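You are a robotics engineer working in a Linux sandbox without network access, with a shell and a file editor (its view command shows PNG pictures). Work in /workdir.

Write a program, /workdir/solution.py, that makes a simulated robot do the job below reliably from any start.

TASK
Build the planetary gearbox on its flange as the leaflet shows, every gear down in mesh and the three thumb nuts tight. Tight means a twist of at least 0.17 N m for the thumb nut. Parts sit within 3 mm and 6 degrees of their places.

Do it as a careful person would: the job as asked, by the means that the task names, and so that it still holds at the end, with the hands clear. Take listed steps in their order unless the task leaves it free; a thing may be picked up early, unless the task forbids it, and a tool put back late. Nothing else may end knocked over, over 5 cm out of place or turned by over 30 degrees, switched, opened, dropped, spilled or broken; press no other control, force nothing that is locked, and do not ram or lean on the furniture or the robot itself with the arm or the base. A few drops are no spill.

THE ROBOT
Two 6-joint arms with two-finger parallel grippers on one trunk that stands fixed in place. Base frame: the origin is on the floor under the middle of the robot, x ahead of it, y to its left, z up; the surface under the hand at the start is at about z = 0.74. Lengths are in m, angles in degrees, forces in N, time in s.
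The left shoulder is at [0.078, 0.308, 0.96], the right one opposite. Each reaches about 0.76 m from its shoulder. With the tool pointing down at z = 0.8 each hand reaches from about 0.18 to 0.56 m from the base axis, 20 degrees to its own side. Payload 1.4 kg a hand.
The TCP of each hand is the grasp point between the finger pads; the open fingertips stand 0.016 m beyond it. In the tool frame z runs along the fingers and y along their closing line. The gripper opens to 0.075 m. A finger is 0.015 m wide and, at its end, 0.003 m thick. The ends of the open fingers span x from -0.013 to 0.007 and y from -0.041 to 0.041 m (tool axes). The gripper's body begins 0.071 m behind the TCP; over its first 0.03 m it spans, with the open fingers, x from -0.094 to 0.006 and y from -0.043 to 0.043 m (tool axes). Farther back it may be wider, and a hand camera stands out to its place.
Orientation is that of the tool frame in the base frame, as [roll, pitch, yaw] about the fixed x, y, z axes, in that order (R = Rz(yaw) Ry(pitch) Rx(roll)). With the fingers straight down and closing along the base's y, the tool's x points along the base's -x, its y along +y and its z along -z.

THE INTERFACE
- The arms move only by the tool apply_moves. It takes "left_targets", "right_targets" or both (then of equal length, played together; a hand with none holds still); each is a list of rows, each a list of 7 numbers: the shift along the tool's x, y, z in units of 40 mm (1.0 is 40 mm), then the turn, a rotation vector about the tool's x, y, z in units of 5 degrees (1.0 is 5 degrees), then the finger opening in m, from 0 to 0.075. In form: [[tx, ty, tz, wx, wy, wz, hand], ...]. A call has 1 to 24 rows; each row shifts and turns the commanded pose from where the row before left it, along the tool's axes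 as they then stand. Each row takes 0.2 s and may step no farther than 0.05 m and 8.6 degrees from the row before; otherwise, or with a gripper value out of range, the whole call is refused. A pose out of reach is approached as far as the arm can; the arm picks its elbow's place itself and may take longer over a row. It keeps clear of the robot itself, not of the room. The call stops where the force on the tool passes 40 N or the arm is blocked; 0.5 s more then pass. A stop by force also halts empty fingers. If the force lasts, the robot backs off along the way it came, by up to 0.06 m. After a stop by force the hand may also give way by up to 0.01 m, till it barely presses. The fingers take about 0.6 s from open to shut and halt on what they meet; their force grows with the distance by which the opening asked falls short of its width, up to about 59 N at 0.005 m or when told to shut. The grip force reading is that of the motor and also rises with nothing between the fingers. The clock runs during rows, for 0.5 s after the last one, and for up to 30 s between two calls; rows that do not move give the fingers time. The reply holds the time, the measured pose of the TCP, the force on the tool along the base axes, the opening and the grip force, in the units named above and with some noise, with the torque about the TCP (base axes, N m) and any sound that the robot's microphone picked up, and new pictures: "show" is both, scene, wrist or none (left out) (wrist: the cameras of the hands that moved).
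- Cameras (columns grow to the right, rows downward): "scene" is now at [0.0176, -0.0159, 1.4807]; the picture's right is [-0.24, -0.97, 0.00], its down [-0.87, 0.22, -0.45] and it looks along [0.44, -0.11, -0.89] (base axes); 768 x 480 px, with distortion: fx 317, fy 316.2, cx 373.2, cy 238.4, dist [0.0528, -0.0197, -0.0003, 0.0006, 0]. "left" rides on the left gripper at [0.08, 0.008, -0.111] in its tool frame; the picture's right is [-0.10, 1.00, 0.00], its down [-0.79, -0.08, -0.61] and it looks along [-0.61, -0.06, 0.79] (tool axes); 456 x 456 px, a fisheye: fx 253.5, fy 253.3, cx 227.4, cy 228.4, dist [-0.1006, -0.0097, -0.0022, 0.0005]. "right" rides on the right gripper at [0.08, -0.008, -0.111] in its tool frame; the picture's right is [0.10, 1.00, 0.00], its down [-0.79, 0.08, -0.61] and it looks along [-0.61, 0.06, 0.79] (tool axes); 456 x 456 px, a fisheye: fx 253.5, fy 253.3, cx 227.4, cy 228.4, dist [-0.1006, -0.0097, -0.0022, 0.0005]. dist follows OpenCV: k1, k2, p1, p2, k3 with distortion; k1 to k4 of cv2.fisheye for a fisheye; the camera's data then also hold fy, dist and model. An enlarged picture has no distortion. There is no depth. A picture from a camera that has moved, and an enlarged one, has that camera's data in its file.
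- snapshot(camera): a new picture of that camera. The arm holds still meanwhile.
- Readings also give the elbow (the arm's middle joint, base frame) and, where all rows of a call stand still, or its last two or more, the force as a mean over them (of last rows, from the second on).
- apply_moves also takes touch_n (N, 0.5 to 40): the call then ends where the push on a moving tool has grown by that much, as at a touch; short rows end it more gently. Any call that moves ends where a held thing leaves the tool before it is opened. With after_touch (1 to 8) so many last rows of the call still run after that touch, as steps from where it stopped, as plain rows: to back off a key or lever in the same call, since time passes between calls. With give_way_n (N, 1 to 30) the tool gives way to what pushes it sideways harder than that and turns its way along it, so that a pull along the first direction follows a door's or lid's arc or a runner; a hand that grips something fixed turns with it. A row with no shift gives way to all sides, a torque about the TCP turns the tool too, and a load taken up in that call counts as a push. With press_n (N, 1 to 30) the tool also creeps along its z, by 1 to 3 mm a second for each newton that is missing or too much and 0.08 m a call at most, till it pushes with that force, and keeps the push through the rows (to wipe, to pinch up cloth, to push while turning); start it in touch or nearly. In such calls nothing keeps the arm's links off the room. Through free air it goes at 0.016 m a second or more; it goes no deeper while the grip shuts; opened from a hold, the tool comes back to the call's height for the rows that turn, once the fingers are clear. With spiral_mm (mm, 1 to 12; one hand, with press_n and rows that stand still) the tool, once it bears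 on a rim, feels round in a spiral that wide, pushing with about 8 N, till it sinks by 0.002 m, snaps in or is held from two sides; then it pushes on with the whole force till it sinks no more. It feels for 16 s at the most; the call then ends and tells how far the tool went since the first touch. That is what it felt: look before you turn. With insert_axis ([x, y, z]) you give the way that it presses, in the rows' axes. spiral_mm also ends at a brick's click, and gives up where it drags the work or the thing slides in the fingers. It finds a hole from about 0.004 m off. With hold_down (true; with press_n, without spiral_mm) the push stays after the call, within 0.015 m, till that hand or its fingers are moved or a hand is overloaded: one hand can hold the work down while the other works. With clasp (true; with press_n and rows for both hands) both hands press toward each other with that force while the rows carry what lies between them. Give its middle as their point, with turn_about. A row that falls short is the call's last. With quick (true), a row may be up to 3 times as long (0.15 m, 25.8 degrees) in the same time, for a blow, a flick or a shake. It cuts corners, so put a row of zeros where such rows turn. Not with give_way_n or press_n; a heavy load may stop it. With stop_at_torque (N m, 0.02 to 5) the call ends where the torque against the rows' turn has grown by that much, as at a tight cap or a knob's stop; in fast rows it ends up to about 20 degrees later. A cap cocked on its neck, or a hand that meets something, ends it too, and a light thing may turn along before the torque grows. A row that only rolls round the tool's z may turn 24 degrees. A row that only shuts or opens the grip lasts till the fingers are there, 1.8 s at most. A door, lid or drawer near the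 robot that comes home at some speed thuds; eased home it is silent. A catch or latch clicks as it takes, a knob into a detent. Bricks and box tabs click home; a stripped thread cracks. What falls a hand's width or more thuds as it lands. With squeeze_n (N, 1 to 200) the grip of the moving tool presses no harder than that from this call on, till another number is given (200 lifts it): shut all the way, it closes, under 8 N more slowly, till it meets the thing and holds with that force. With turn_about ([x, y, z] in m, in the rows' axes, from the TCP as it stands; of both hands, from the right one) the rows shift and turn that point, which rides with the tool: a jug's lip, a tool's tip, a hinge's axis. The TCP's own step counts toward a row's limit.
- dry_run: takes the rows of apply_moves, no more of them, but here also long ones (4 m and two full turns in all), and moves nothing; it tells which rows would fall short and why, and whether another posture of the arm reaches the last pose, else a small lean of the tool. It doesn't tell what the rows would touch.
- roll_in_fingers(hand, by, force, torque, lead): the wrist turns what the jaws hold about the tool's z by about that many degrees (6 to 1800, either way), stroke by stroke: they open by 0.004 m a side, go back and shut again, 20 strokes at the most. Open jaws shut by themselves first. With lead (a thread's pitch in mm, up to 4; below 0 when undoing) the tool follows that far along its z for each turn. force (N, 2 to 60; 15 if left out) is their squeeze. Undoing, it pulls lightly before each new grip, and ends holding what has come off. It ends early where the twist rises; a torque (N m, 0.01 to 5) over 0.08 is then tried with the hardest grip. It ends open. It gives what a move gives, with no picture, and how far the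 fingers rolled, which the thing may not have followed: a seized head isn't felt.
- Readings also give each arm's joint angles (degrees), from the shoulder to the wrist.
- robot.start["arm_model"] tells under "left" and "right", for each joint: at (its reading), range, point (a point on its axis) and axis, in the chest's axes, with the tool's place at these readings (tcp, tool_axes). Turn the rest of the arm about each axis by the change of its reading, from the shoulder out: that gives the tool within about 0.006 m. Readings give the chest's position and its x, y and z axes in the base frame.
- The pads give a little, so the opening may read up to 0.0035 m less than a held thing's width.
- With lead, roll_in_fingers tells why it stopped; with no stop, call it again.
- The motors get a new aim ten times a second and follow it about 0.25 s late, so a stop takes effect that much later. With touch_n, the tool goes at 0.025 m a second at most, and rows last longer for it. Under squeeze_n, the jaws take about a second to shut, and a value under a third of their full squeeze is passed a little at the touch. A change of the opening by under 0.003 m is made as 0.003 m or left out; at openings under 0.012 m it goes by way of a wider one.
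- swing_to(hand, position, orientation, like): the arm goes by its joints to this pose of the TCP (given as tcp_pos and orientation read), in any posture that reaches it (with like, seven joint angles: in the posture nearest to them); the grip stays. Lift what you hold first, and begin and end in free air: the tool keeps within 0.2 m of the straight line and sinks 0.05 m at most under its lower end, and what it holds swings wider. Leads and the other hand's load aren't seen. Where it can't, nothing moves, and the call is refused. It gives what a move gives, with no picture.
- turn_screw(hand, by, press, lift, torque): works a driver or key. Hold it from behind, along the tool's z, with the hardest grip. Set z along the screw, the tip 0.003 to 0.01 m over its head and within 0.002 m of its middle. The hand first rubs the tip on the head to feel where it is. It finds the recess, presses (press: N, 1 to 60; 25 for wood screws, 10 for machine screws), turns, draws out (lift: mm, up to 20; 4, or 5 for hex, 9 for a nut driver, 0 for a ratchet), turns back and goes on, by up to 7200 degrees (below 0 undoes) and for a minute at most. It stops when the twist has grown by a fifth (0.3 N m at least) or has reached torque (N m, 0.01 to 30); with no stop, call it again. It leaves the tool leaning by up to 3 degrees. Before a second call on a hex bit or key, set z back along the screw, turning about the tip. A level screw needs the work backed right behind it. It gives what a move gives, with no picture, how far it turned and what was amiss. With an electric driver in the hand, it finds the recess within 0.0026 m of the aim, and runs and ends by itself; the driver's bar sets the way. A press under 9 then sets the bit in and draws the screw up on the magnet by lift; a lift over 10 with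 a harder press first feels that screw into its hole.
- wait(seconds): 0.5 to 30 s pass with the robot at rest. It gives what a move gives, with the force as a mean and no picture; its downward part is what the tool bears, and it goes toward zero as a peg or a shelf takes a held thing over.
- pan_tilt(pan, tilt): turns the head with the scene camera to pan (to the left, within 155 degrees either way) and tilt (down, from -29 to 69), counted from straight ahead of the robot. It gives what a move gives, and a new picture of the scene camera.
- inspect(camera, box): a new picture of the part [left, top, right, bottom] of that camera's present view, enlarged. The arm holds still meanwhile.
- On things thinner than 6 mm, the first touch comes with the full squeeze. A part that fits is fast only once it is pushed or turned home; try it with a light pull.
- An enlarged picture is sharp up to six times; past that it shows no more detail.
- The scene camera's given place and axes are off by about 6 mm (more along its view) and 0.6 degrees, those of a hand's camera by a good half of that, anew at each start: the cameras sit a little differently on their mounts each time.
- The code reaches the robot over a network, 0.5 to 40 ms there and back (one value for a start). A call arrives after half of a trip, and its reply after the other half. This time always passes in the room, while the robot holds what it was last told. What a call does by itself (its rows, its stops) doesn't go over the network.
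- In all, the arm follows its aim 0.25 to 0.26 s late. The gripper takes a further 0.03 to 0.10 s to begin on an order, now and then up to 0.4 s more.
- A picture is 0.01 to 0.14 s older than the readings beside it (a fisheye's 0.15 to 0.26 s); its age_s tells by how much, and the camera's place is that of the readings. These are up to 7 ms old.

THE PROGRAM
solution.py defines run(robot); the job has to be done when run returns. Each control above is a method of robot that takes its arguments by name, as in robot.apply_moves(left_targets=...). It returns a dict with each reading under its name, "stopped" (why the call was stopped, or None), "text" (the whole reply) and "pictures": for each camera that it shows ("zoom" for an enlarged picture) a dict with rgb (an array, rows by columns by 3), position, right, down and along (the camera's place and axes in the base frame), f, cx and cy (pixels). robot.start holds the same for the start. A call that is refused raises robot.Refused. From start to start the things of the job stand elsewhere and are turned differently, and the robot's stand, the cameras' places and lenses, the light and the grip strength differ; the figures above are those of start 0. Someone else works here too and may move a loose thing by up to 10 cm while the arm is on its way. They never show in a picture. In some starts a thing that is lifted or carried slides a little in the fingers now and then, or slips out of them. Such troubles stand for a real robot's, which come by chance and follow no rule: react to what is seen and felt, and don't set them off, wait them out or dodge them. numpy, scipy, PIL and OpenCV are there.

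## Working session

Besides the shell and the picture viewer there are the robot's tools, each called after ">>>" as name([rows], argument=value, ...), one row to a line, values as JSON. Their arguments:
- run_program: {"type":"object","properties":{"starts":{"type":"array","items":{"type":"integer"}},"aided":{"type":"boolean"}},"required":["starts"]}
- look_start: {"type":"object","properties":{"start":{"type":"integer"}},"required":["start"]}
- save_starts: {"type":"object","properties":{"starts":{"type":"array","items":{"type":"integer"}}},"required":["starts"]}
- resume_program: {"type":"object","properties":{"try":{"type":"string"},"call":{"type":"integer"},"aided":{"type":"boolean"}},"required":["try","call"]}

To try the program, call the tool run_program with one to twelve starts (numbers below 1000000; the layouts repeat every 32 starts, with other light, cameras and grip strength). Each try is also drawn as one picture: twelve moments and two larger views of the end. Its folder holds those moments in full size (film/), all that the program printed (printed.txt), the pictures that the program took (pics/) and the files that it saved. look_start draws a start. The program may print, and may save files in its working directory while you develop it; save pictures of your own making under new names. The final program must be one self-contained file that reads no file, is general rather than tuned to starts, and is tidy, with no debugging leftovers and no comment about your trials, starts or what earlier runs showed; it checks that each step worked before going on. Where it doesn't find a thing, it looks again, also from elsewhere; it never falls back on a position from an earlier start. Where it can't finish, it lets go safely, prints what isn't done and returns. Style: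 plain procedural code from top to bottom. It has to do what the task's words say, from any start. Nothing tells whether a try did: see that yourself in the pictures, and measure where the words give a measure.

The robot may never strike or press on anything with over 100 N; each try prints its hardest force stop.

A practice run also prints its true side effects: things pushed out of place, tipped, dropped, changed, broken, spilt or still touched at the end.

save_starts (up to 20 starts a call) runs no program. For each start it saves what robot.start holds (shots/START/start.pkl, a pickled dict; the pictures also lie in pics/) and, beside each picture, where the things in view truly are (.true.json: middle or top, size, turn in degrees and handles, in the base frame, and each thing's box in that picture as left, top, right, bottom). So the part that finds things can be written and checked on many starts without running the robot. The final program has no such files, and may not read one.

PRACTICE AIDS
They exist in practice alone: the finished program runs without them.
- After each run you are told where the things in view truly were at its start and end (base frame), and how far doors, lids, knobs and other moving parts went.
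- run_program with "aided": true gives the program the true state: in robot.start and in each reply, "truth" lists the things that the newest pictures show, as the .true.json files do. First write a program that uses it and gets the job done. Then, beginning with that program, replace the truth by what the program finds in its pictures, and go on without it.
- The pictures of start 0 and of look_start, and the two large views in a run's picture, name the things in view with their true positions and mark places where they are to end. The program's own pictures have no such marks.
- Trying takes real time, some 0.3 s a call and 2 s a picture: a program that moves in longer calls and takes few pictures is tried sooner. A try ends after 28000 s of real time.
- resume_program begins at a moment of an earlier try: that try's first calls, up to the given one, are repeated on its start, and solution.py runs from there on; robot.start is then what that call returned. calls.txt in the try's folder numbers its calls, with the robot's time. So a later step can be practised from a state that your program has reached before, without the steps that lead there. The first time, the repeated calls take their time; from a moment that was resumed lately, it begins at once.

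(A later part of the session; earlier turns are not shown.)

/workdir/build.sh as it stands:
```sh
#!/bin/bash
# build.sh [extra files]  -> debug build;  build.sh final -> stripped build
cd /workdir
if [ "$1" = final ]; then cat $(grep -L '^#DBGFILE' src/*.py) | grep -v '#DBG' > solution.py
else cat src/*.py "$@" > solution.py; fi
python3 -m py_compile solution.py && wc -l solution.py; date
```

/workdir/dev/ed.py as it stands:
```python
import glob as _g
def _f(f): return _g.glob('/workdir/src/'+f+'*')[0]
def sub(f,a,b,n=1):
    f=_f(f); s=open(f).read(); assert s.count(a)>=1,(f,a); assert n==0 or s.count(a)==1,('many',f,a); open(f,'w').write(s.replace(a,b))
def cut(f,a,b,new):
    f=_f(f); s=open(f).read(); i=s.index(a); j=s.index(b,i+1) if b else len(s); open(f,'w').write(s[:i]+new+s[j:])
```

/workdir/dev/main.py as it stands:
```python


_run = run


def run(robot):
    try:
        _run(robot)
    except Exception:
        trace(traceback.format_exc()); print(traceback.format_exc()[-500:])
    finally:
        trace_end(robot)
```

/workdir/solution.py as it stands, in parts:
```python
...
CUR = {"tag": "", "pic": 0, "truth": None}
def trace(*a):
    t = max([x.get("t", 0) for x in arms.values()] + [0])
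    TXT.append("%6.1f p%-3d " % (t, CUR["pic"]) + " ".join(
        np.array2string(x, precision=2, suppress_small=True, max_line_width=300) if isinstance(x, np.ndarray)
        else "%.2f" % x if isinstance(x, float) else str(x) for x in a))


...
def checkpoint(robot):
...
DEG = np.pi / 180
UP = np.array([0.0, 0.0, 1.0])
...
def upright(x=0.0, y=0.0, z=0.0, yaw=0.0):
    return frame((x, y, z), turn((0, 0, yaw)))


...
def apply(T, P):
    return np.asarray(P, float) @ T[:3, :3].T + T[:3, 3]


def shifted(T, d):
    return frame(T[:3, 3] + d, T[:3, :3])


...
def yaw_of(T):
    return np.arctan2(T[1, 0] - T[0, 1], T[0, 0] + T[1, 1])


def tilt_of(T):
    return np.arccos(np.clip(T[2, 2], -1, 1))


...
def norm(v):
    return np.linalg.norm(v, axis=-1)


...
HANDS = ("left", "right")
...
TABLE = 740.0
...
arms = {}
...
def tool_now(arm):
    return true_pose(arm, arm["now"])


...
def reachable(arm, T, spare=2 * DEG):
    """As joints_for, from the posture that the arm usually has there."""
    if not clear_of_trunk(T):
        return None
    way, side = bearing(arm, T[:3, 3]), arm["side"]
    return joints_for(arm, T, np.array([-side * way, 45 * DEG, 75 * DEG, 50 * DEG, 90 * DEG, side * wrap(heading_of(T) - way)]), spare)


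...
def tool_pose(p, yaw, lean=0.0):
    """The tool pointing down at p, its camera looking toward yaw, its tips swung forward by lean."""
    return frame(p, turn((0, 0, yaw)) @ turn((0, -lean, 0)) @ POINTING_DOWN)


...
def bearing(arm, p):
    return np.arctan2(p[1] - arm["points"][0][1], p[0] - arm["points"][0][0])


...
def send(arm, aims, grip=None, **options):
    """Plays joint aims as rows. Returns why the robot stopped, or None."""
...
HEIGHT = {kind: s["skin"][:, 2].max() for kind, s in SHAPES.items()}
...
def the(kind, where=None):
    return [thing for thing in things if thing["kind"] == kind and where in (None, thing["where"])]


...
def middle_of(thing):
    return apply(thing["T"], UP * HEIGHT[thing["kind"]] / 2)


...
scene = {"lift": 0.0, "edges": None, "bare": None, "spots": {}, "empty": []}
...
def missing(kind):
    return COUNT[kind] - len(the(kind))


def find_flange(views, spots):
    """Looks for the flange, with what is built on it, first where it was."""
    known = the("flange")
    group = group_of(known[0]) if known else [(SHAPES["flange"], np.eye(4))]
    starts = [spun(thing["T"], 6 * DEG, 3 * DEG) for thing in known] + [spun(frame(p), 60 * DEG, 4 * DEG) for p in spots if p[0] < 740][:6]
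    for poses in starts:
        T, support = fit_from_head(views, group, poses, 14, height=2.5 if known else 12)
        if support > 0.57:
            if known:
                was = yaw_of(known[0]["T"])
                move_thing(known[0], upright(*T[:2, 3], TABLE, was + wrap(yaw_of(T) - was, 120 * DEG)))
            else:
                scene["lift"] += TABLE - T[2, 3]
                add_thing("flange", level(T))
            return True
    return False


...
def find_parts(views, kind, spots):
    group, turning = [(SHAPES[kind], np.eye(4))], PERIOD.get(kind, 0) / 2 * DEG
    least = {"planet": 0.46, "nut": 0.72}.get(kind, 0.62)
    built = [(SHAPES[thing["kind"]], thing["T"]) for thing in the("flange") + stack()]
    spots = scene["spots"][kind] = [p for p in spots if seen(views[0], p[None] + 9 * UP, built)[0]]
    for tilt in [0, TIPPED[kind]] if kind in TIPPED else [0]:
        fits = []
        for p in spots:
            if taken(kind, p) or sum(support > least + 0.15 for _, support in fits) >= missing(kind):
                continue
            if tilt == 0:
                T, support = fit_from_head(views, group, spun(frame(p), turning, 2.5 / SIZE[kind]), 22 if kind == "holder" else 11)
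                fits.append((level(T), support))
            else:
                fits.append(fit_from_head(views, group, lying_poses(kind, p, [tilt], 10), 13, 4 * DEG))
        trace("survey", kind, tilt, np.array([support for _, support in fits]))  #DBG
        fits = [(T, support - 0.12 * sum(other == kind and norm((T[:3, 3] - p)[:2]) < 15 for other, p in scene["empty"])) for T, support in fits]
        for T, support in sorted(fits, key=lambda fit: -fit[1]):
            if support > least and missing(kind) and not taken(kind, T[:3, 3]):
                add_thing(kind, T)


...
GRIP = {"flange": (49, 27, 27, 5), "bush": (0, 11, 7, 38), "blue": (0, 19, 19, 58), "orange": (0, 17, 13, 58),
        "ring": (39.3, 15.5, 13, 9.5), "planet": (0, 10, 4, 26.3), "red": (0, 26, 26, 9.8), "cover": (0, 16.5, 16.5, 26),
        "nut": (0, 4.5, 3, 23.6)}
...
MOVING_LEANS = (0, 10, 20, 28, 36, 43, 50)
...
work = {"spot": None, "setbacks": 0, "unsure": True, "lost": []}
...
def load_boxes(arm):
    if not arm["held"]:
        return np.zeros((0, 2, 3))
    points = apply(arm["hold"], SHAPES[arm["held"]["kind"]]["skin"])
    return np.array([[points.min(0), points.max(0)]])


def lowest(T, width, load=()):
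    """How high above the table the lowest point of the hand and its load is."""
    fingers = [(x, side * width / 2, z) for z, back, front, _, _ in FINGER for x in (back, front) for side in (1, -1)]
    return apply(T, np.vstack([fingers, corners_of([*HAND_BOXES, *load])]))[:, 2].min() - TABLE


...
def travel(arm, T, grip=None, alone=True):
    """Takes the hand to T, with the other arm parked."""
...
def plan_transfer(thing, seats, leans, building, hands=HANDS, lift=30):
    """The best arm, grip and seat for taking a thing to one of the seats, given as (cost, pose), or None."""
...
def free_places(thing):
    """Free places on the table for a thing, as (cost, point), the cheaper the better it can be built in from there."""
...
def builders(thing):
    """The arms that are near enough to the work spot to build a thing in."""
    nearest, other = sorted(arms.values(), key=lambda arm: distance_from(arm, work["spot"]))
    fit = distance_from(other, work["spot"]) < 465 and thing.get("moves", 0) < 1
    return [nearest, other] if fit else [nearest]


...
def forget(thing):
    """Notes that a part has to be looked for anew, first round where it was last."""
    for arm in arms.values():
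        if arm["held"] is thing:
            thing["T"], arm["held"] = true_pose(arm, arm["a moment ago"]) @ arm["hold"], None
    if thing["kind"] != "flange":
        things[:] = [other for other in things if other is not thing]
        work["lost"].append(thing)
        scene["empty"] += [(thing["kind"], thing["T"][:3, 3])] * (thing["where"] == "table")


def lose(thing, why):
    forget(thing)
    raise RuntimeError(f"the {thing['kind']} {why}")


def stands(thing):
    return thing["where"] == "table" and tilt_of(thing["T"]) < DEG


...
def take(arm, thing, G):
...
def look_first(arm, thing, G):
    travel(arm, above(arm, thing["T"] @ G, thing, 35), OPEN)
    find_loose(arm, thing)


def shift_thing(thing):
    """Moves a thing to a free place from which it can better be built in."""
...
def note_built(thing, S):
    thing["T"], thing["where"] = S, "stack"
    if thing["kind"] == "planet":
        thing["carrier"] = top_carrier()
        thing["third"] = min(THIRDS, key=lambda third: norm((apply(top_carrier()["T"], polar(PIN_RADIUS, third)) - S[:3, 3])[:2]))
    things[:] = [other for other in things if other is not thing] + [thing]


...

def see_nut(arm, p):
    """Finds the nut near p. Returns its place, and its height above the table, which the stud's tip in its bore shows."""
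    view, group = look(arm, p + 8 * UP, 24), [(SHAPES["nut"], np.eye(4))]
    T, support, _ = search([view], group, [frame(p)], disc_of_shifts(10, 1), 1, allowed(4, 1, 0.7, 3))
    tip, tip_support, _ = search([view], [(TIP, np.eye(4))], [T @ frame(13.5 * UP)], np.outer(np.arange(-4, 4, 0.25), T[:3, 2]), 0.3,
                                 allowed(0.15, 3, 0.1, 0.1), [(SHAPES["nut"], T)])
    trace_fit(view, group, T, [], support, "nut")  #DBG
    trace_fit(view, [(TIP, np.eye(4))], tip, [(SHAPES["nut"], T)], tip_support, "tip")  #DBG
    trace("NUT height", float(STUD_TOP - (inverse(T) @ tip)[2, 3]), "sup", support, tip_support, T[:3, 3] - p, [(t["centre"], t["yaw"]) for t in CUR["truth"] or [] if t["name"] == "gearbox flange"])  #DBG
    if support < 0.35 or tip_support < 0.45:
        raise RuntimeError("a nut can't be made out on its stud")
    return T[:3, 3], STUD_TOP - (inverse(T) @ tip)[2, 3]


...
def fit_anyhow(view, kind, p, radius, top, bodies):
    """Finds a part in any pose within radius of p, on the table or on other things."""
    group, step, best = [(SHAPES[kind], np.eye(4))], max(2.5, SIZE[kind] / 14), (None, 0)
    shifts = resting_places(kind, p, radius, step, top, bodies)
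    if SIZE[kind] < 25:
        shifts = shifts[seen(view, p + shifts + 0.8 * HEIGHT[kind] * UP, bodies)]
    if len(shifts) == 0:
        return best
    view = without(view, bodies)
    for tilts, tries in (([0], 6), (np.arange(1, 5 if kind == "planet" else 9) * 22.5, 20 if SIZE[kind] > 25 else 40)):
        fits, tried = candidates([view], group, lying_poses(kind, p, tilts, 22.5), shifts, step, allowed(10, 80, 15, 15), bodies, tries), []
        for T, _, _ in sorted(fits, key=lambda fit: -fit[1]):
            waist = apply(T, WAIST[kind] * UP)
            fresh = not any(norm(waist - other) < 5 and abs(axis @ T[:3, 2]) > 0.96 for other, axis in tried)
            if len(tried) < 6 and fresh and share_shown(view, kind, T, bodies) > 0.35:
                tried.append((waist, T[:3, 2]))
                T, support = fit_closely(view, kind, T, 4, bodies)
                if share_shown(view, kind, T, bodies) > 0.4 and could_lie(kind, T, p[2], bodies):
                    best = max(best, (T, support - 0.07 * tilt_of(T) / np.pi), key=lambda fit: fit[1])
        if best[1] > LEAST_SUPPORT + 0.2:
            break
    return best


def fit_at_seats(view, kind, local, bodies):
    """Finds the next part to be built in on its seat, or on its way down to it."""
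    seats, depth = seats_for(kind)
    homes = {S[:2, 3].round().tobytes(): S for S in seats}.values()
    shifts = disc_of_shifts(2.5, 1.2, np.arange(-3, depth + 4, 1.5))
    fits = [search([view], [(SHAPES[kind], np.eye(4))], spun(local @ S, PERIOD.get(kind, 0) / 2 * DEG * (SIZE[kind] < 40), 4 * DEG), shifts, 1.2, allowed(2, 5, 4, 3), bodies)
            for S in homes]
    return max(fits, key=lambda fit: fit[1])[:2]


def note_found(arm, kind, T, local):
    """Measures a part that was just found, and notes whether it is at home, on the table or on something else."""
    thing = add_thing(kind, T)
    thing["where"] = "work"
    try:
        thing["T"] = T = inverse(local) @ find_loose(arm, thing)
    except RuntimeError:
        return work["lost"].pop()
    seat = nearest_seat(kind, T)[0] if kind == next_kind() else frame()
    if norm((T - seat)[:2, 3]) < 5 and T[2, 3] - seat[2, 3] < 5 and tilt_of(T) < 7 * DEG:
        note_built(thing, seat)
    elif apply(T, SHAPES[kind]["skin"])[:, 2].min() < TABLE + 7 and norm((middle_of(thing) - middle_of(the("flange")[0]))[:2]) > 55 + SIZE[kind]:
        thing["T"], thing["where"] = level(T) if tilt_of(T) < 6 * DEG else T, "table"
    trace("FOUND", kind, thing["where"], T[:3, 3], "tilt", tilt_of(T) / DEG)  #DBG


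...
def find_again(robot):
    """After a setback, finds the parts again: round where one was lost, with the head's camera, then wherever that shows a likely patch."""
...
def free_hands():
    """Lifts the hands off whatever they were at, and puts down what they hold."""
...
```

```bash
cd /workdir; python3 - <<'E'
exec(open('/workdir/dev/ed.py').read())
sub('70','''        scene["empty"] += [(thing["kind"], thing["T"][:3, 3])] * (thing["where"] == "table")''','''        scene["empty"] += [(thing["kind"], middle_of(thing))] * (thing["where"] in ("table", "work"))''')
sub('55','''def find_flange(''','''def false_leads(kind, T):
    """How often a part of this kind was believed to be at T, and then was not."""
    return sum(other == kind and norm((apply(T, UP * HEIGHT[kind] / 2) - p)[:2]) < 18 for other, p in scene["empty"])


def find_flange(''')
sub('55','''0.12 * sum(other == kind and norm((T[:3, 3] - p)[:2]) < 15 for other, p in scene["empty"])) for''','''0.12 * false_leads(kind, T)) for''')
sub('87','support - 0.07 * tilt_of(T) / np.pi)','support - 0.07 * tilt_of(T) / np.pi - 0.05 * false_leads(kind, T))')
sub('87','np.arange(-3, depth + 4, 1.5)','np.arange(-6, depth + 4, 1.5)')
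sub('87','''        note_built(thing, seat)
''','''        note_built(thing, shifted(seat, min(0, T[2, 3] - seat[2, 3]) * (kind == "nut") * UP))
''')
sub('85','''def see_nut(arm, p):
    """Finds the nut near p.''','''def see_nut(arm, nut, p):
    """Finds a nut near p.''')
sub('85','''raise RuntimeError("a nut can't be made out on its stud")''','''lose(nut, "can't be made out on its stud")''')
sub('85','see_nut(arm, p)\n','see_nut(arm, nut, p)\n')
E
cat > dev/drop.py <<'E'


DROPS = dict(n=0, t0=None, kind=None)
ORDER = ["nut", "bush", "nut", "red", "nut", "planet", "bush", "nut", "orange", "ring", "blue", "cover"]


def do_next_piece(robot):
    if max(a["t"] for a in arms.values()) > 1400:
        raise KeyError("time limit")
    try:
        drop_piece(robot)
    except (RuntimeError, robot.Refused):
        raise
    except Exception:
        trace("BUG Error", traceback.format_exc())
        raise RuntimeError("bug")


def drop_piece(robot):
    if work["unsure"]:
        free_hands()
        find_again(robot)
        work["unsure"] = False
    checkpoint(robot)
    if work["spot"] is None:
        work["spot"] = the("flange")[0]["T"][:3, 3].copy()
        builders.__globals__["builders"] = lambda thing: list(arms.values())
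        DROPS["rng"] = np.random.default_rng(int(abs(robot.start["right_tcp_pos"][0]) * 1e4))
        DROPS["n"] = int(DROPS["rng"].integers(12))
    lying = [t for t in things if not stands(t) and t["kind"] in GRIP]
    if lying and work["setbacks"] < 6:
        return shift_thing(lying[0])
    if DROPS["kind"] and missing(DROPS["kind"]) and work["setbacks"] < 3:
        raise RuntimeError("still missing")
    trace("RESULT", DROPS["kind"], "lying", [t["kind"] for t in lying], "missing", [k for k in GRIP if missing(k)], "setbacks", work["setbacks"], "truth", [(t["name"][:8], t["tilt"]) for t in CUR["truth"] or [] if t["tilt"] > 5 and "planet" not in t["name"]])
    if lying:
        raise KeyError("gave up")
    work["setbacks"] = 0
    rng = DROPS["rng"]
    DROPS["n"] += 1
    kind = DROPS["kind"] = ORDER[DROPS["n"] % 12]
    if not the(kind):
        return
    thing = the(kind)[rng.integers(len(the(kind)))]
    seats = [(cost, upright(*p, yaw + yaw_of(thing["T"]))) for cost, p in free_places(thing) for yaw in np.arange(0, 360, 30) * DEG]
    arm, G, S = plan_transfer(thing, seats, MOVING_LEANS, False, HANDS)
    look_first(arm, thing, G)
    take(arm, thing, G)
    T = tool_now(arm)
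    lean = np.arctan2(-G[2, 0], -G[2, 2])
    for to in (lean + rng.choice([-1, 1]) * 65 * DEG, lean + 60 * DEG, lean - 50 * DEG, lean):
        U = tool_pose(np.r_[S[:2, 3], TABLE + rng.uniform(80, 130)], bearing(arm, S[:3, 3]), to)
        if reachable(arm, U) is not None and lowest(U, 30, load_boxes(arm)) > 20:
            break
    travel(arm, U)
    send(arm, [arm["aim"] + np.eye(6)[3] * k * np.sign(lean - to) * -6 * DEG for k in (0, 1, 2, 3)], arm["width"] + 14)
    arm["a moment ago"] = arm["now"]
    trace("SLIPPED", kind, tool_now(arm)[:3, 3], "tilt", (to - lean) / DEG)
    lose(thing, "was dropped")


print = lambda *a: trace("PRINT", *a)
E
./build.sh dev/drop.py dev/main.py; python3 -m pyflakes solution.py 2>/dev/null | head; python3 -c "import solution"
```

```text
2598 solution.py
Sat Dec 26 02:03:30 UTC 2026
```

>>> run_program(starts=[96,97,99,100,102,103], aided=true)

```text
start 96: the program ran to its end; ended at 1448 s after 931 calls; force stops 0; side effects: none; picture: runs/027_start96/film.png
truly, at the start (base frame, m): gearbox flange middle [0.568, 0.018, 0.791], turned 42.0 degrees; bronze bush middle [0.371, 0.133, 0.749], turned 156.0 degrees; blue output carrier middle [0.392, 0.291, 0.763], turned 165.0 degrees; orange sun carrier middle [0.419, -0.301, 0.76], turned -49.0 degrees; ring gear middle [0.518, 0.217, 0.753], turned 28.0 degrees; planet gear middle [0.633, 0.167, 0.749], turned -30.0 degrees; planet gear middle [0.373, 0.395, 0.749], turned -77.0 degrees; planet gear middle [0.6, 0.414, 0.749], turned -66.0 degrees; ring gear middle [0.585, -0.223, 0.753], turned -112.0 degrees; planet gear middle [0.561, -0.12, 0.749], turned -46.0 degrees; planet gear middle [0.309, 0.054, 0.749], turned -70.0 degrees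; planet gear middle [0.358, -0.211, 0.749], turned 151.0 degrees; red sun gear middle [0.533, -0.344, 0.764], turned 177.0 degrees; gearbox cover middle [0.401, -0.042, 0.753], turned -98.0 degrees; thumb nut middle [0.406, -0.138, 0.746], turned -30.0 degrees; thumb nut middle [0.355, -0.392, 0.746], turned -120.0 degrees
truly, at the end (base frame, m): gearbox flange middle [0.568, 0.018, 0.791], turned 42.0 degrees; bronze bush middle [0.355, 0.112, 0.749], turned 136.0 degrees; blue output carrier middle [0.462, 0.277, 0.763], turned -138.0 degrees; orange sun carrier middle [0.497, -0.283, 0.76], turned -43.0 degrees; ring gear middle [0.559, 0.343, 0.753], turned 59.0 degrees; planet gear middle [0.633, 0.167, 0.749], turned -30.0 degrees; planet gear middle [0.382, 0.395, 0.749], turned -87.0 degrees; planet gear middle [0.6, 0.414, 0.749], turned -66.0 degrees; ring gear middle [0.585, -0.223, 0.753], turned -112.0 degrees; planet gear middle [0.561, -0.12, 0.749], turned -46.0 degrees; planet gear middle [0.305, 0.055, 0.749], turned -66.0 degrees; planet gear middle [0.358, -0.211, 0.749], turned 151.0 degrees; red sun gear middle [0.345, -0.351, 0.764], turned -179.0 degrees; gearbox cover middle [0.444, -0.093, 0.753], turned -119.0 degrees; thumb nut middle [0.338, -0.141, 0.746], turned -30.0 degrees; thumb nut middle [0.454, -0.466, 0.746], turned -107.0 degrees

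start 97: the program ran to its end; ended at 1433 s after 895 calls; force stops 0; side effects: gear sun on the floor; picture: runs/027_start97/film.png
truly, at the start (base frame, m): gearbox flange middle [0.609, 0.05, 0.791], turned -90.0 degrees; bronze bush middle [0.452, 0.333, 0.749], turned 10.0 degrees; blue output carrier middle [0.656, 0.17, 0.763], turned 6.0 degrees; orange sun carrier middle [0.54, -0.307, 0.76], turned -87.0 degrees; ring gear middle [0.44, 0.439, 0.753], turned 94.0 degrees; planet gear middle [0.621, 0.266, 0.749], turned 3.0 degrees; planet gear middle [0.567, 0.386, 0.749], turned -123.0 degrees; planet gear middle [0.525, 0.257, 0.749], turned -117.0 degrees; ring gear middle [0.642, -0.114, 0.753], turned -25.0 degrees; planet gear middle [0.654, -0.221, 0.749], turned 17.0 degrees; planet gear middle [0.533, -0.149, 0.749], turned 143.0 degrees; planet gear middle [0.451, -0.259, 0.749], turned -47.0 degrees; red sun gear middle [0.48, -0.095, 0.764], turned -118.0 degrees; gearbox cover middle [0.415, 0.122, 0.753], turned -28.0 degrees; thumb nut middle [0.506, -0.389, 0.746], turned -47.0 degrees; thumb nut middle [0.552, -0.24, 0.746], turned 7.0 degrees
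truly, at the end (base frame, m): gearbox flange middle [0.609, 0.05, 0.791], turned -90.0 degrees; bronze bush middle [0.517, 0.339, 0.749], turned -179.0 degrees; blue output carrier middle [0.392, -0.122, 0.763], turned 52.0 degrees; orange sun carrier middle [0.562, -0.354, 0.76], turned -79.0 degrees; ring gear middle [0.44, 0.439, 0.753], turned 94.0 degrees; planet gear middle [0.419, 0.175, 0.749], turned -6.0 degrees; planet gear middle [0.567, 0.386, 0.749], turned -123.0 degrees; planet gear middle [0.525, 0.257, 0.749], turned -117.0 degrees; ring gear middle [0.449, -0.324, 0.753], turned -25.0 degrees; planet gear middle [0.616, -0.232, 0.749], turned -28.0 degrees; planet gear middle [0.535, -0.142, 0.749], turned 146.0 degrees; planet gear middle [0.451, -0.259, 0.749], turned -47.0 degrees; red sun gear middle [0.249, -0.229, 0.011], turned 85.0 degrees; gearbox cover middle [0.505, 0.124, 0.753], turned -9.0 degrees; thumb nut middle [0.533, -0.4, 0.746], turned -159.0 degrees; thumb nut middle [0.635, -0.205, 0.746], turned -84.0 degrees

start 99: the program ran to its end; ended at 1467 s after 1013 calls; force stops 0; side effects: gear nut on the floor; picture: runs/027_start99/film.png
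truly, at the start (base frame, m): gearbox flange middle [0.465, 0.041, 0.791], turned 86.0 degrees; bronze bush middle [0.551, 0.349, 0.749], turned -115.0 degrees; blue output carrier middle [0.399, 0.176, 0.763], turned 135.0 degrees; orange sun carrier middle [0.389, -0.371, 0.76], turned -57.0 degrees; ring gear middle [0.558, 0.239, 0.753], turned -72.0 degrees; planet gear middle [0.323, 0.32, 0.749], turned 19.0 degrees; planet gear middle [0.451, 0.491, 0.749], turned -170.0 degrees; planet gear middle [0.3, 0.37, 0.749], turned 83.0 degrees; ring gear middle [0.464, -0.143, 0.753], turned 96.0 degrees; planet gear middle [0.422, -0.24, 0.749], turned -58.0 degrees; planet gear middle [0.368, -0.11, 0.749], turned -172.0 degrees; planet gear middle [0.565, -0.227, 0.749], turned 113.0 degrees; red sun gear middle [0.289, 0.189, 0.764], turned 1.0 degrees; gearbox cover middle [0.309, 0.058, 0.753], turned -74.0 degrees; thumb nut middle [0.622, -0.045, 0.746], turned 171.0 degrees; thumb nut middle [0.299, -0.135, 0.746], turned -57.0 degrees
truly, at the end (base frame, m): gearbox flange middle [0.465, 0.041, 0.791], turned 86.0 degrees; bronze bush middle [0.476, 0.348, 0.749], turned -57.0 degrees; blue output carrier middle [0.399, 0.176, 0.763], turned 135.0 degrees; orange sun carrier middle [0.389, -0.371, 0.76], turned -57.0 degrees; ring gear middle [0.558, 0.239, 0.753], turned -72.0 degrees; planet gear middle [0.313, 0.402, 0.749], turned 96.0 degrees; planet gear middle [0.451, 0.491, 0.749], turned -170.0 degrees; planet gear middle [0.297, 0.366, 0.749], turned 87.0 degrees; ring gear middle [0.464, -0.143, 0.753], turned 96.0 degrees; planet gear middle [0.396, -0.225, 0.749], turned -58.0 degrees; planet gear middle [0.368, -0.11, 0.749], turned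 -172.0 degrees; planet gear middle [0.565, -0.227, 0.749], turned 113.0 degrees; red sun gear middle [0.434, 0.27, 0.764], turned 105.0 degrees; gearbox cover middle [0.309, 0.058, 0.753], turned -74.0 degrees; thumb nut middle [0.303, -0.079, 0.746], turned 35.0 degrees; thumb nut middle [0.513, -0.478, 0.746], turned 96.0 degrees

start 100: the program ran to its end; ended at 1346 s after 807 calls; force stops 0; side effects: none; picture: runs/027_start100/film.png
truly, at the start (base frame, m): gearbox flange middle [0.474, 0.05, 0.791], turned -90.0 degrees; bronze bush middle [0.319, 0.181, 0.749], turned 111.0 degrees; blue output carrier middle [0.405, 0.417, 0.763], turned 163.0 degrees; orange sun carrier middle [0.498, -0.269, 0.76], turned 116.0 degrees; ring gear middle [0.455, 0.199, 0.753], turned 166.0 degrees; planet gear middle [0.403, 0.308, 0.749], turned -143.0 degrees; planet gear middle [0.571, 0.293, 0.749], turned -94.0 degrees; planet gear middle [0.616, 0.111, 0.749], turned -50.0 degrees; ring gear middle [0.541, -0.099, 0.753], turned 127.0 degrees; planet gear middle [0.368, -0.327, 0.749], turned 131.0 degrees; planet gear middle [0.34, -0.086, 0.749], turned -141.0 degrees; planet gear middle [0.391, -0.167, 0.749], turned 152.0 degrees; red sun gear middle [0.353, -0.268, 0.764], turned -170.0 degrees; gearbox cover middle [0.307, 0.025, 0.753], turned -88.0 degrees; thumb nut middle [0.535, -0.367, 0.746], turned -164.0 degrees; thumb nut middle [0.649, -0.256, 0.746], turned -118.0 degrees
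truly, at the end (base frame, m): gearbox flange middle [0.474, 0.05, 0.791], turned -90.0 degrees; bronze bush middle [0.394, 0.198, 0.749], turned -178.0 degrees; blue output carrier middle [0.413, 0.408, 0.763], turned 172.0 degrees; orange sun carrier middle [0.498, -0.269, 0.76], turned 116.0 degrees; ring gear middle [0.457, 0.199, 0.753], turned 166.0 degrees; planet gear middle [0.403, 0.308, 0.749], turned -143.0 degrees; planet gear middle [0.571, 0.293, 0.749], turned -94.0 degrees; planet gear middle [0.616, 0.111, 0.749], turned -50.0 degrees; ring gear middle [0.456, -0.397, 0.753], turned 90.0 degrees; planet gear middle [0.402, -0.32, 0.749], turned 132.0 degrees; planet gear middle [0.355, -0.097, 0.749], turned -141.0 degrees; planet gear middle [0.391, -0.167, 0.749], turned 152.0 degrees; red sun gear middle [0.279, -0.264, 0.764], turned 179.0 degrees; gearbox cover middle [0.306, -0.017, 0.753], turned -81.0 degrees; thumb nut middle [0.535, -0.367, 0.746], turned -164.0 degrees; thumb nut middle [0.649, -0.256, 0.746], turned -118.0 degrees

start 102: the program ran to its end; ended at 1442 s after 908 calls; force stops 0; side effects: none; picture: runs/027_start102/film.png
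truly, at the start (base frame, m): gearbox flange middle [0.504, 0.059, 0.791], turned -70.0 degrees; bronze bush middle [0.39, 0.184, 0.749], turned -66.0 degrees; blue output carrier middle [0.553, 0.419, 0.763], turned 128.0 degrees; orange sun carrier middle [0.305, -0.325, 0.76], turned -93.0 degrees; ring gear middle [0.505, 0.229, 0.753], turned -84.0 degrees; planet gear middle [0.288, 0.215, 0.749], turned 155.0 degrees; planet gear middle [0.284, 0.157, 0.749], turned 102.0 degrees; planet gear middle [0.407, 0.452, 0.749], turned -2.0 degrees; ring gear middle [0.501, -0.127, 0.753], turned -90.0 degrees; planet gear middle [0.616, -0.357, 0.749], turned 86.0 degrees; planet gear middle [0.418, -0.134, 0.749], turned -99.0 degrees; planet gear middle [0.561, -0.324, 0.749], turned -167.0 degrees; red sun gear middle [0.343, -0.123, 0.764], turned 124.0 degrees; gearbox cover middle [0.33, 0.062, 0.753], turned -93.0 degrees; thumb nut middle [0.394, -0.066, 0.746], turned -86.0 degrees; thumb nut middle [0.326, -0.058, 0.746], turned -14.0 degrees
truly, at the end (base frame, m): gearbox flange middle [0.504, 0.059, 0.791], turned -70.0 degrees; bronze bush middle [0.386, 0.187, 0.749], turned -65.0 degrees; blue output carrier middle [0.643, 0.463, 0.761], turned -111.0 degrees; orange sun carrier middle [0.471, -0.409, 0.76], turned -79.0 degrees; ring gear middle [0.557, 0.21, 0.753], turned -113.0 degrees; planet gear middle [0.288, 0.215, 0.749], turned 155.0 degrees; planet gear middle [0.284, 0.157, 0.749], turned 102.0 degrees; planet gear middle [0.407, 0.452, 0.749], turned -2.0 degrees; ring gear middle [0.531, -0.185, 0.753], turned -74.0 degrees; planet gear middle [0.452, -0.354, 0.754], turned 83.0 degrees; planet gear middle [0.418, -0.134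, 0.749], turned -99.0 degrees; planet gear middle [0.609, -0.323, 0.749], turned -149.0 degrees; red sun gear middle [0.367, -0.178, 0.764], turned 54.0 degrees; gearbox cover middle [0.373, -0.017, 0.753], turned -135.0 degrees; thumb nut middle [0.311, -0.137, 0.746], turned -146.0 degrees; thumb nut middle [0.326, -0.058, 0.746], turned -14.0 degrees

start 103: the program ran to its end; ended at 1430 s after 915 calls; force stops 0; side effects: none; picture: runs/027_start103/film.png
truly, at the start (base frame, m): gearbox flange middle [0.57, -0.131, 0.791], turned -19.0 degrees; bronze bush middle [0.535, 0.257, 0.749], turned -174.0 degrees; blue output carrier middle [0.617, 0.08, 0.763], turned -159.0 degrees; orange sun carrier middle [0.341, 0.01, 0.76], turned 4.0 degrees; ring gear middle [0.508, 0.043, 0.753], turned 174.0 degrees; planet gear middle [0.482, 0.198, 0.749], turned 89.0 degrees; planet gear middle [0.343, 0.302, 0.749], turned 126.0 degrees; planet gear middle [0.516, 0.145, 0.749], turned -34.0 degrees; ring gear middle [0.482, -0.307, 0.753], turned 86.0 degrees; planet gear middle [0.373, -0.35, 0.749], turned -152.0 degrees; planet gear middle [0.5, -0.533, 0.749], turned 111.0 degrees; planet gear middle [0.478, -0.401, 0.749], turned 16.0 degrees; red sun gear middle [0.585, -0.376, 0.764], turned 100.0 degrees; gearbox cover middle [0.406, -0.12, 0.753], turned -139.0 degrees; thumb nut middle [0.466, -0.465, 0.746], turned 7.0 degrees; thumb nut middle [0.377, -0.26, 0.746], turned -132.0 degrees
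truly, at the end (base frame, m): gearbox flange middle [0.57, -0.131, 0.791], turned -19.0 degrees; bronze bush middle [0.486, 0.267, 0.749], turned -172.0 degrees; blue output carrier middle [0.354, 0.016, 0.763], turned -98.0 degrees; orange sun carrier middle [0.35, -0.235, 0.76], turned -63.0 degrees; ring gear middle [0.508, 0.043, 0.753], turned 174.0 degrees; planet gear middle [0.482, 0.198, 0.749], turned 89.0 degrees; planet gear middle [0.343, 0.302, 0.749], turned 126.0 degrees; planet gear middle [0.416, 0.184, 0.749], turned -33.0 degrees; ring gear middle [0.531, -0.284, 0.753], turned 124.0 degrees; planet gear middle [0.373, -0.35, 0.749], turned -152.0 degrees; planet gear middle [0.502, -0.54, 0.749], turned 93.0 degrees; planet gear middle [0.478, -0.401, 0.749], turned 16.0 degrees; red sun gear middle [0.431, -0.446, 0.764], turned 84.0 degrees; gearbox cover middle [0.475, -0.081, 0.753], turned -139.0 degrees; thumb nut middle [0.34, -0.512, 0.746], turned -84.0 degrees; thumb nut middle [0.509, -0.512, 0.746], turned 81.0 degrees
```

```bash
cd /workdir; cat > dev/dropsum.py <<'E'
import sys,glob,re
for f in sorted(glob.glob('/workdir/runs/%s_start*/log.txt'%sys.argv[1])):
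    print('==',f.split('/')[-2]); cur=[]
    for l in open(f):
        w=l.split()
        if len(w)<3: continue
        if w[2]=='SLIPPED': cur=['%s %s:'%(w[0].split('.')[0],w[3])]
        elif w[2]=='FOUND': cur.append('F%s%d'%('' if w[4]=='table' else 'w',float(w[-1])))
        elif w[2]=='HUNT': cur.append('h')
        elif w[2]=='SHIFT': cur.append('%s%d>%d'%('' if not cur or w[3] in cur[0] else w[3],float(w[-3]),float(w[-1])))
        elif w[2]=='SETBACK' and 'was dropped' not in l: cur.append('['+re.sub(r" \[.*|the ","",' '.join(w[3:]))+']')
        elif w[2]=='BUG': cur.append('BUG')
        elif w[2]=='RESULT':
            r=re.sub(r"lying \[\] |missing \[\] |setbacks \d+ |truth \[\]","",' '.join(w[4:]))
            s=' '.join(cur)
            if cur: print('  ',s.split(':')[0] if re.fullmatch(r"\S+ \S+ h F[0-5]",s) else s[:420],r.replace("'",""))
            cur=[]
    if cur: print('   (end)',' '.join(cur)[:420])
E
python3 dev/dropsum.py 027 | awk '{if(NF==2&&$1!="=="){printf "%s,",$2}else print}'
```

```text
== 027_start100
ring,   183 blue: h h [blue can't be got at] h F44 43>0 
   326 cover: h F95 [cover is not where it was] h h h h h h h h [still missing] h h h h h missing [cover] truth [(gearbox , 11)]
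   786 nut: h h 
bush,   913 nut: h h 
red,   [nut lies upside down] 179>100 89>30 
planet,   [arm was stopped on its way] h F179 [bush can't be got at] h F179 [bush can't be got at] h F179 [bush can't be got at] h F179 [bush can't be got at] h F179 [bush can't be got at] h F179 lying [bush] truth [(bronze b, 180)]
   BUG [bug] lying [bush] truth [(bronze b, 180)]
   BUG [bug] lying [bush] truth [(bronze b, 180)]
   BUG [bug] lying [bush] truth [(bronze b, 180)]
   BUG [bug] lying [bush] truth [(bronze b, 180)]
   (end) BUG [bug]
== 027_start102
   137 orange: h F45 44>0 
   243 ring: h h 
   328 blue: h F44 44>0 
   422 cover: h h 
   501 nut: h h 
   564 bush: h h truth [(bronze b, 180)]
   634 nut: h h truth [(bronze b, 180)]
   701 red: h F89 89>90 89>20 truth [(bronze b, 180)]
   [nut lies upside down] 179>100 90>30 truth [(bronze b, 180)]
   953 planet: h h truth [(bronze b, 180)]
   [bush is not where it was] h F179 179>100 [fingers landed on something by bush] 179>100 [fingers landed on something by bush] 179>100 [bush is not where it was] h F1 
nut,   1255 orange: h h 
   1338 ring: h h 
   (end) 1442 blue:
== 027_start103
   135 nut: h F175 179>100 90>30 
bush,   328 nut: h h truth [(thumb nu, 180)]
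   385 red truth [(thumb nu, 180)]
   432 nut: h h truth [(thumb nu, 180), (thumb nu, 180)]
   493 planet truth [(thumb nu, 180), (thumb nu, 180)]
   543 bush truth [(thumb nu, 180), (thumb nu, 180)]
   [nut lies upside down] 179>100 90>30 truth [(thumb nu, 180)]
   709 orange: h h 45>0 [fingers did not close on orange] [orange is not where it was] h F44 43>0 truth [(thumb nu, 180)]
   949 ring: h h truth [(thumb nu, 180)]
   1056 blue: h F44 45>0 truth [(thumb nu, 180)]
   1164 cover: h h truth [(thumb nu, 180)]
   [nut lies upside down] 179>100 90>30 
   1366 bush: h h 
   (end) 1429 nut:
== 027_start96
   [bush slipped out of fingers] h F7 0>0 
   [nut is not where it was] h F7 0>0 
   298 orange: h h 
   382 ring: h h 
   470 blue: h h h F131 132>50 [blue is not where it was] h F44 44>0 
   709 cover: h h 
   808 nut: h h 
   874 bush: h h truth [(bronze b, 180)]
   936 nut truth [(bronze b, 180)]
   987 red truth [(bronze b, 180)]
   1038 nut: h F178 179>100 90>30 truth [(bronze b, 180)]
   1178 planet truth [(bronze b, 180)]
   [bush is not where it was] h F179 179>100 [bush is not where it was] h F9 0>0 
   1384 nut: h h truth [(thumb nu, 180)]
   (end) 1448 orange:
== 027_start97
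   135 nut: h h 
   [planet is not where it was] h F0 
bush,   275 nut: h h truth [(thumb nu, 180)]
   342 orange: h h truth [(orange s, 180), (thumb nu, 180)]
   422 ring truth [(orange s, 180), (thumb nu, 180)]
   479 blue: h F45 45>0 truth [(orange s, 180), (thumb nu, 180)]
   597 cover: h h truth [(orange s, 180), (thumb nu, 180)]
   BUG [bug] h h h h missing [planet] truth [(orange s, 180), (thumb nu, 180)]
   732 bush: h h truth [(orange s, 180), (thumb nu, 180)]
   797 nut: h h truth [(orange s, 180), (thumb nu, 180)]
   880 red: h h h h h h h h [still missing] h h h [still missing] h h h missing [red] truth [(orange s, 180), (red sun , 106), (thumb nu, 180)]
   [fingers landed on something by nut] h h h missing [red] truth [(orange s, 180), (red sun , 106), (thumb nu, 180)]
   1323 planet: h F1 h h h missing [red] truth [(orange s, 180), (red sun , 106), (thumb nu, 180)]
   (end) 1433 bush:
== 027_start99
   136 nut: h h h h h h F25 [nut is not where it was] h h h h h h h h h [still missing] h h Fw89 [nut is not where it was] h h h h h h h h h h missing [nut] truth [(thumb nu, 90)]
   588 bush: h F179 h h h h 179>100 [bush is not where it was] h F2 h h h h missing [nut] truth [(thumb nu, 90)]
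   821 nut: h F89 h 89>30 truth [(thumb nu, 90)]
   954 red: h F105 105>90 89>10 truth [(thumb nu, 90)]
   1115 nut: h F7 1>0 truth [(thumb nu, 90)]
   1220 planet truth [(thumb nu, 90)]
   1276 bush: h h truth [(bronze b, 180), (thumb nu, 90)]
   (end) 1346 nut: h F84 h h h h F0 [nut can't be got at]
```

```bash
cd /workdir && ls && wc -l src/* && cat build.sh
```

```text
__pycache__
build.sh
dev
old
pics
runs
shots
solution.py
src
start0
     7 src/00_head.py
    72 src/05_dbg.py
    70 src/10_geom.py
   300 src/20_arm.py
   126 src/30_shapes.py
   175 src/35_parts.py
   216 src/40_fit.py
   121 src/50_look.py
   219 src/55_survey.py
   295 src/60_plan.py
   326 src/70_handle.py
   216 src/80_build.py
    94 src/85_nuts.py
   162 src/87_hunt.py
   125 src/90_run.py
  2524 total
#!/bin/bash
# build.sh [extra files]  -> debug build;  build.sh final -> stripped build
cd /workdir
if [ "$1" = final ]; then cat $(grep -L '^#DBGFILE' src/*.py) | grep -v '#DBG' > solution.py
else cat src/*.py "$@" > solution.py; fi
python3 -m py_compile solution.py && wc -l solution.py; date
```

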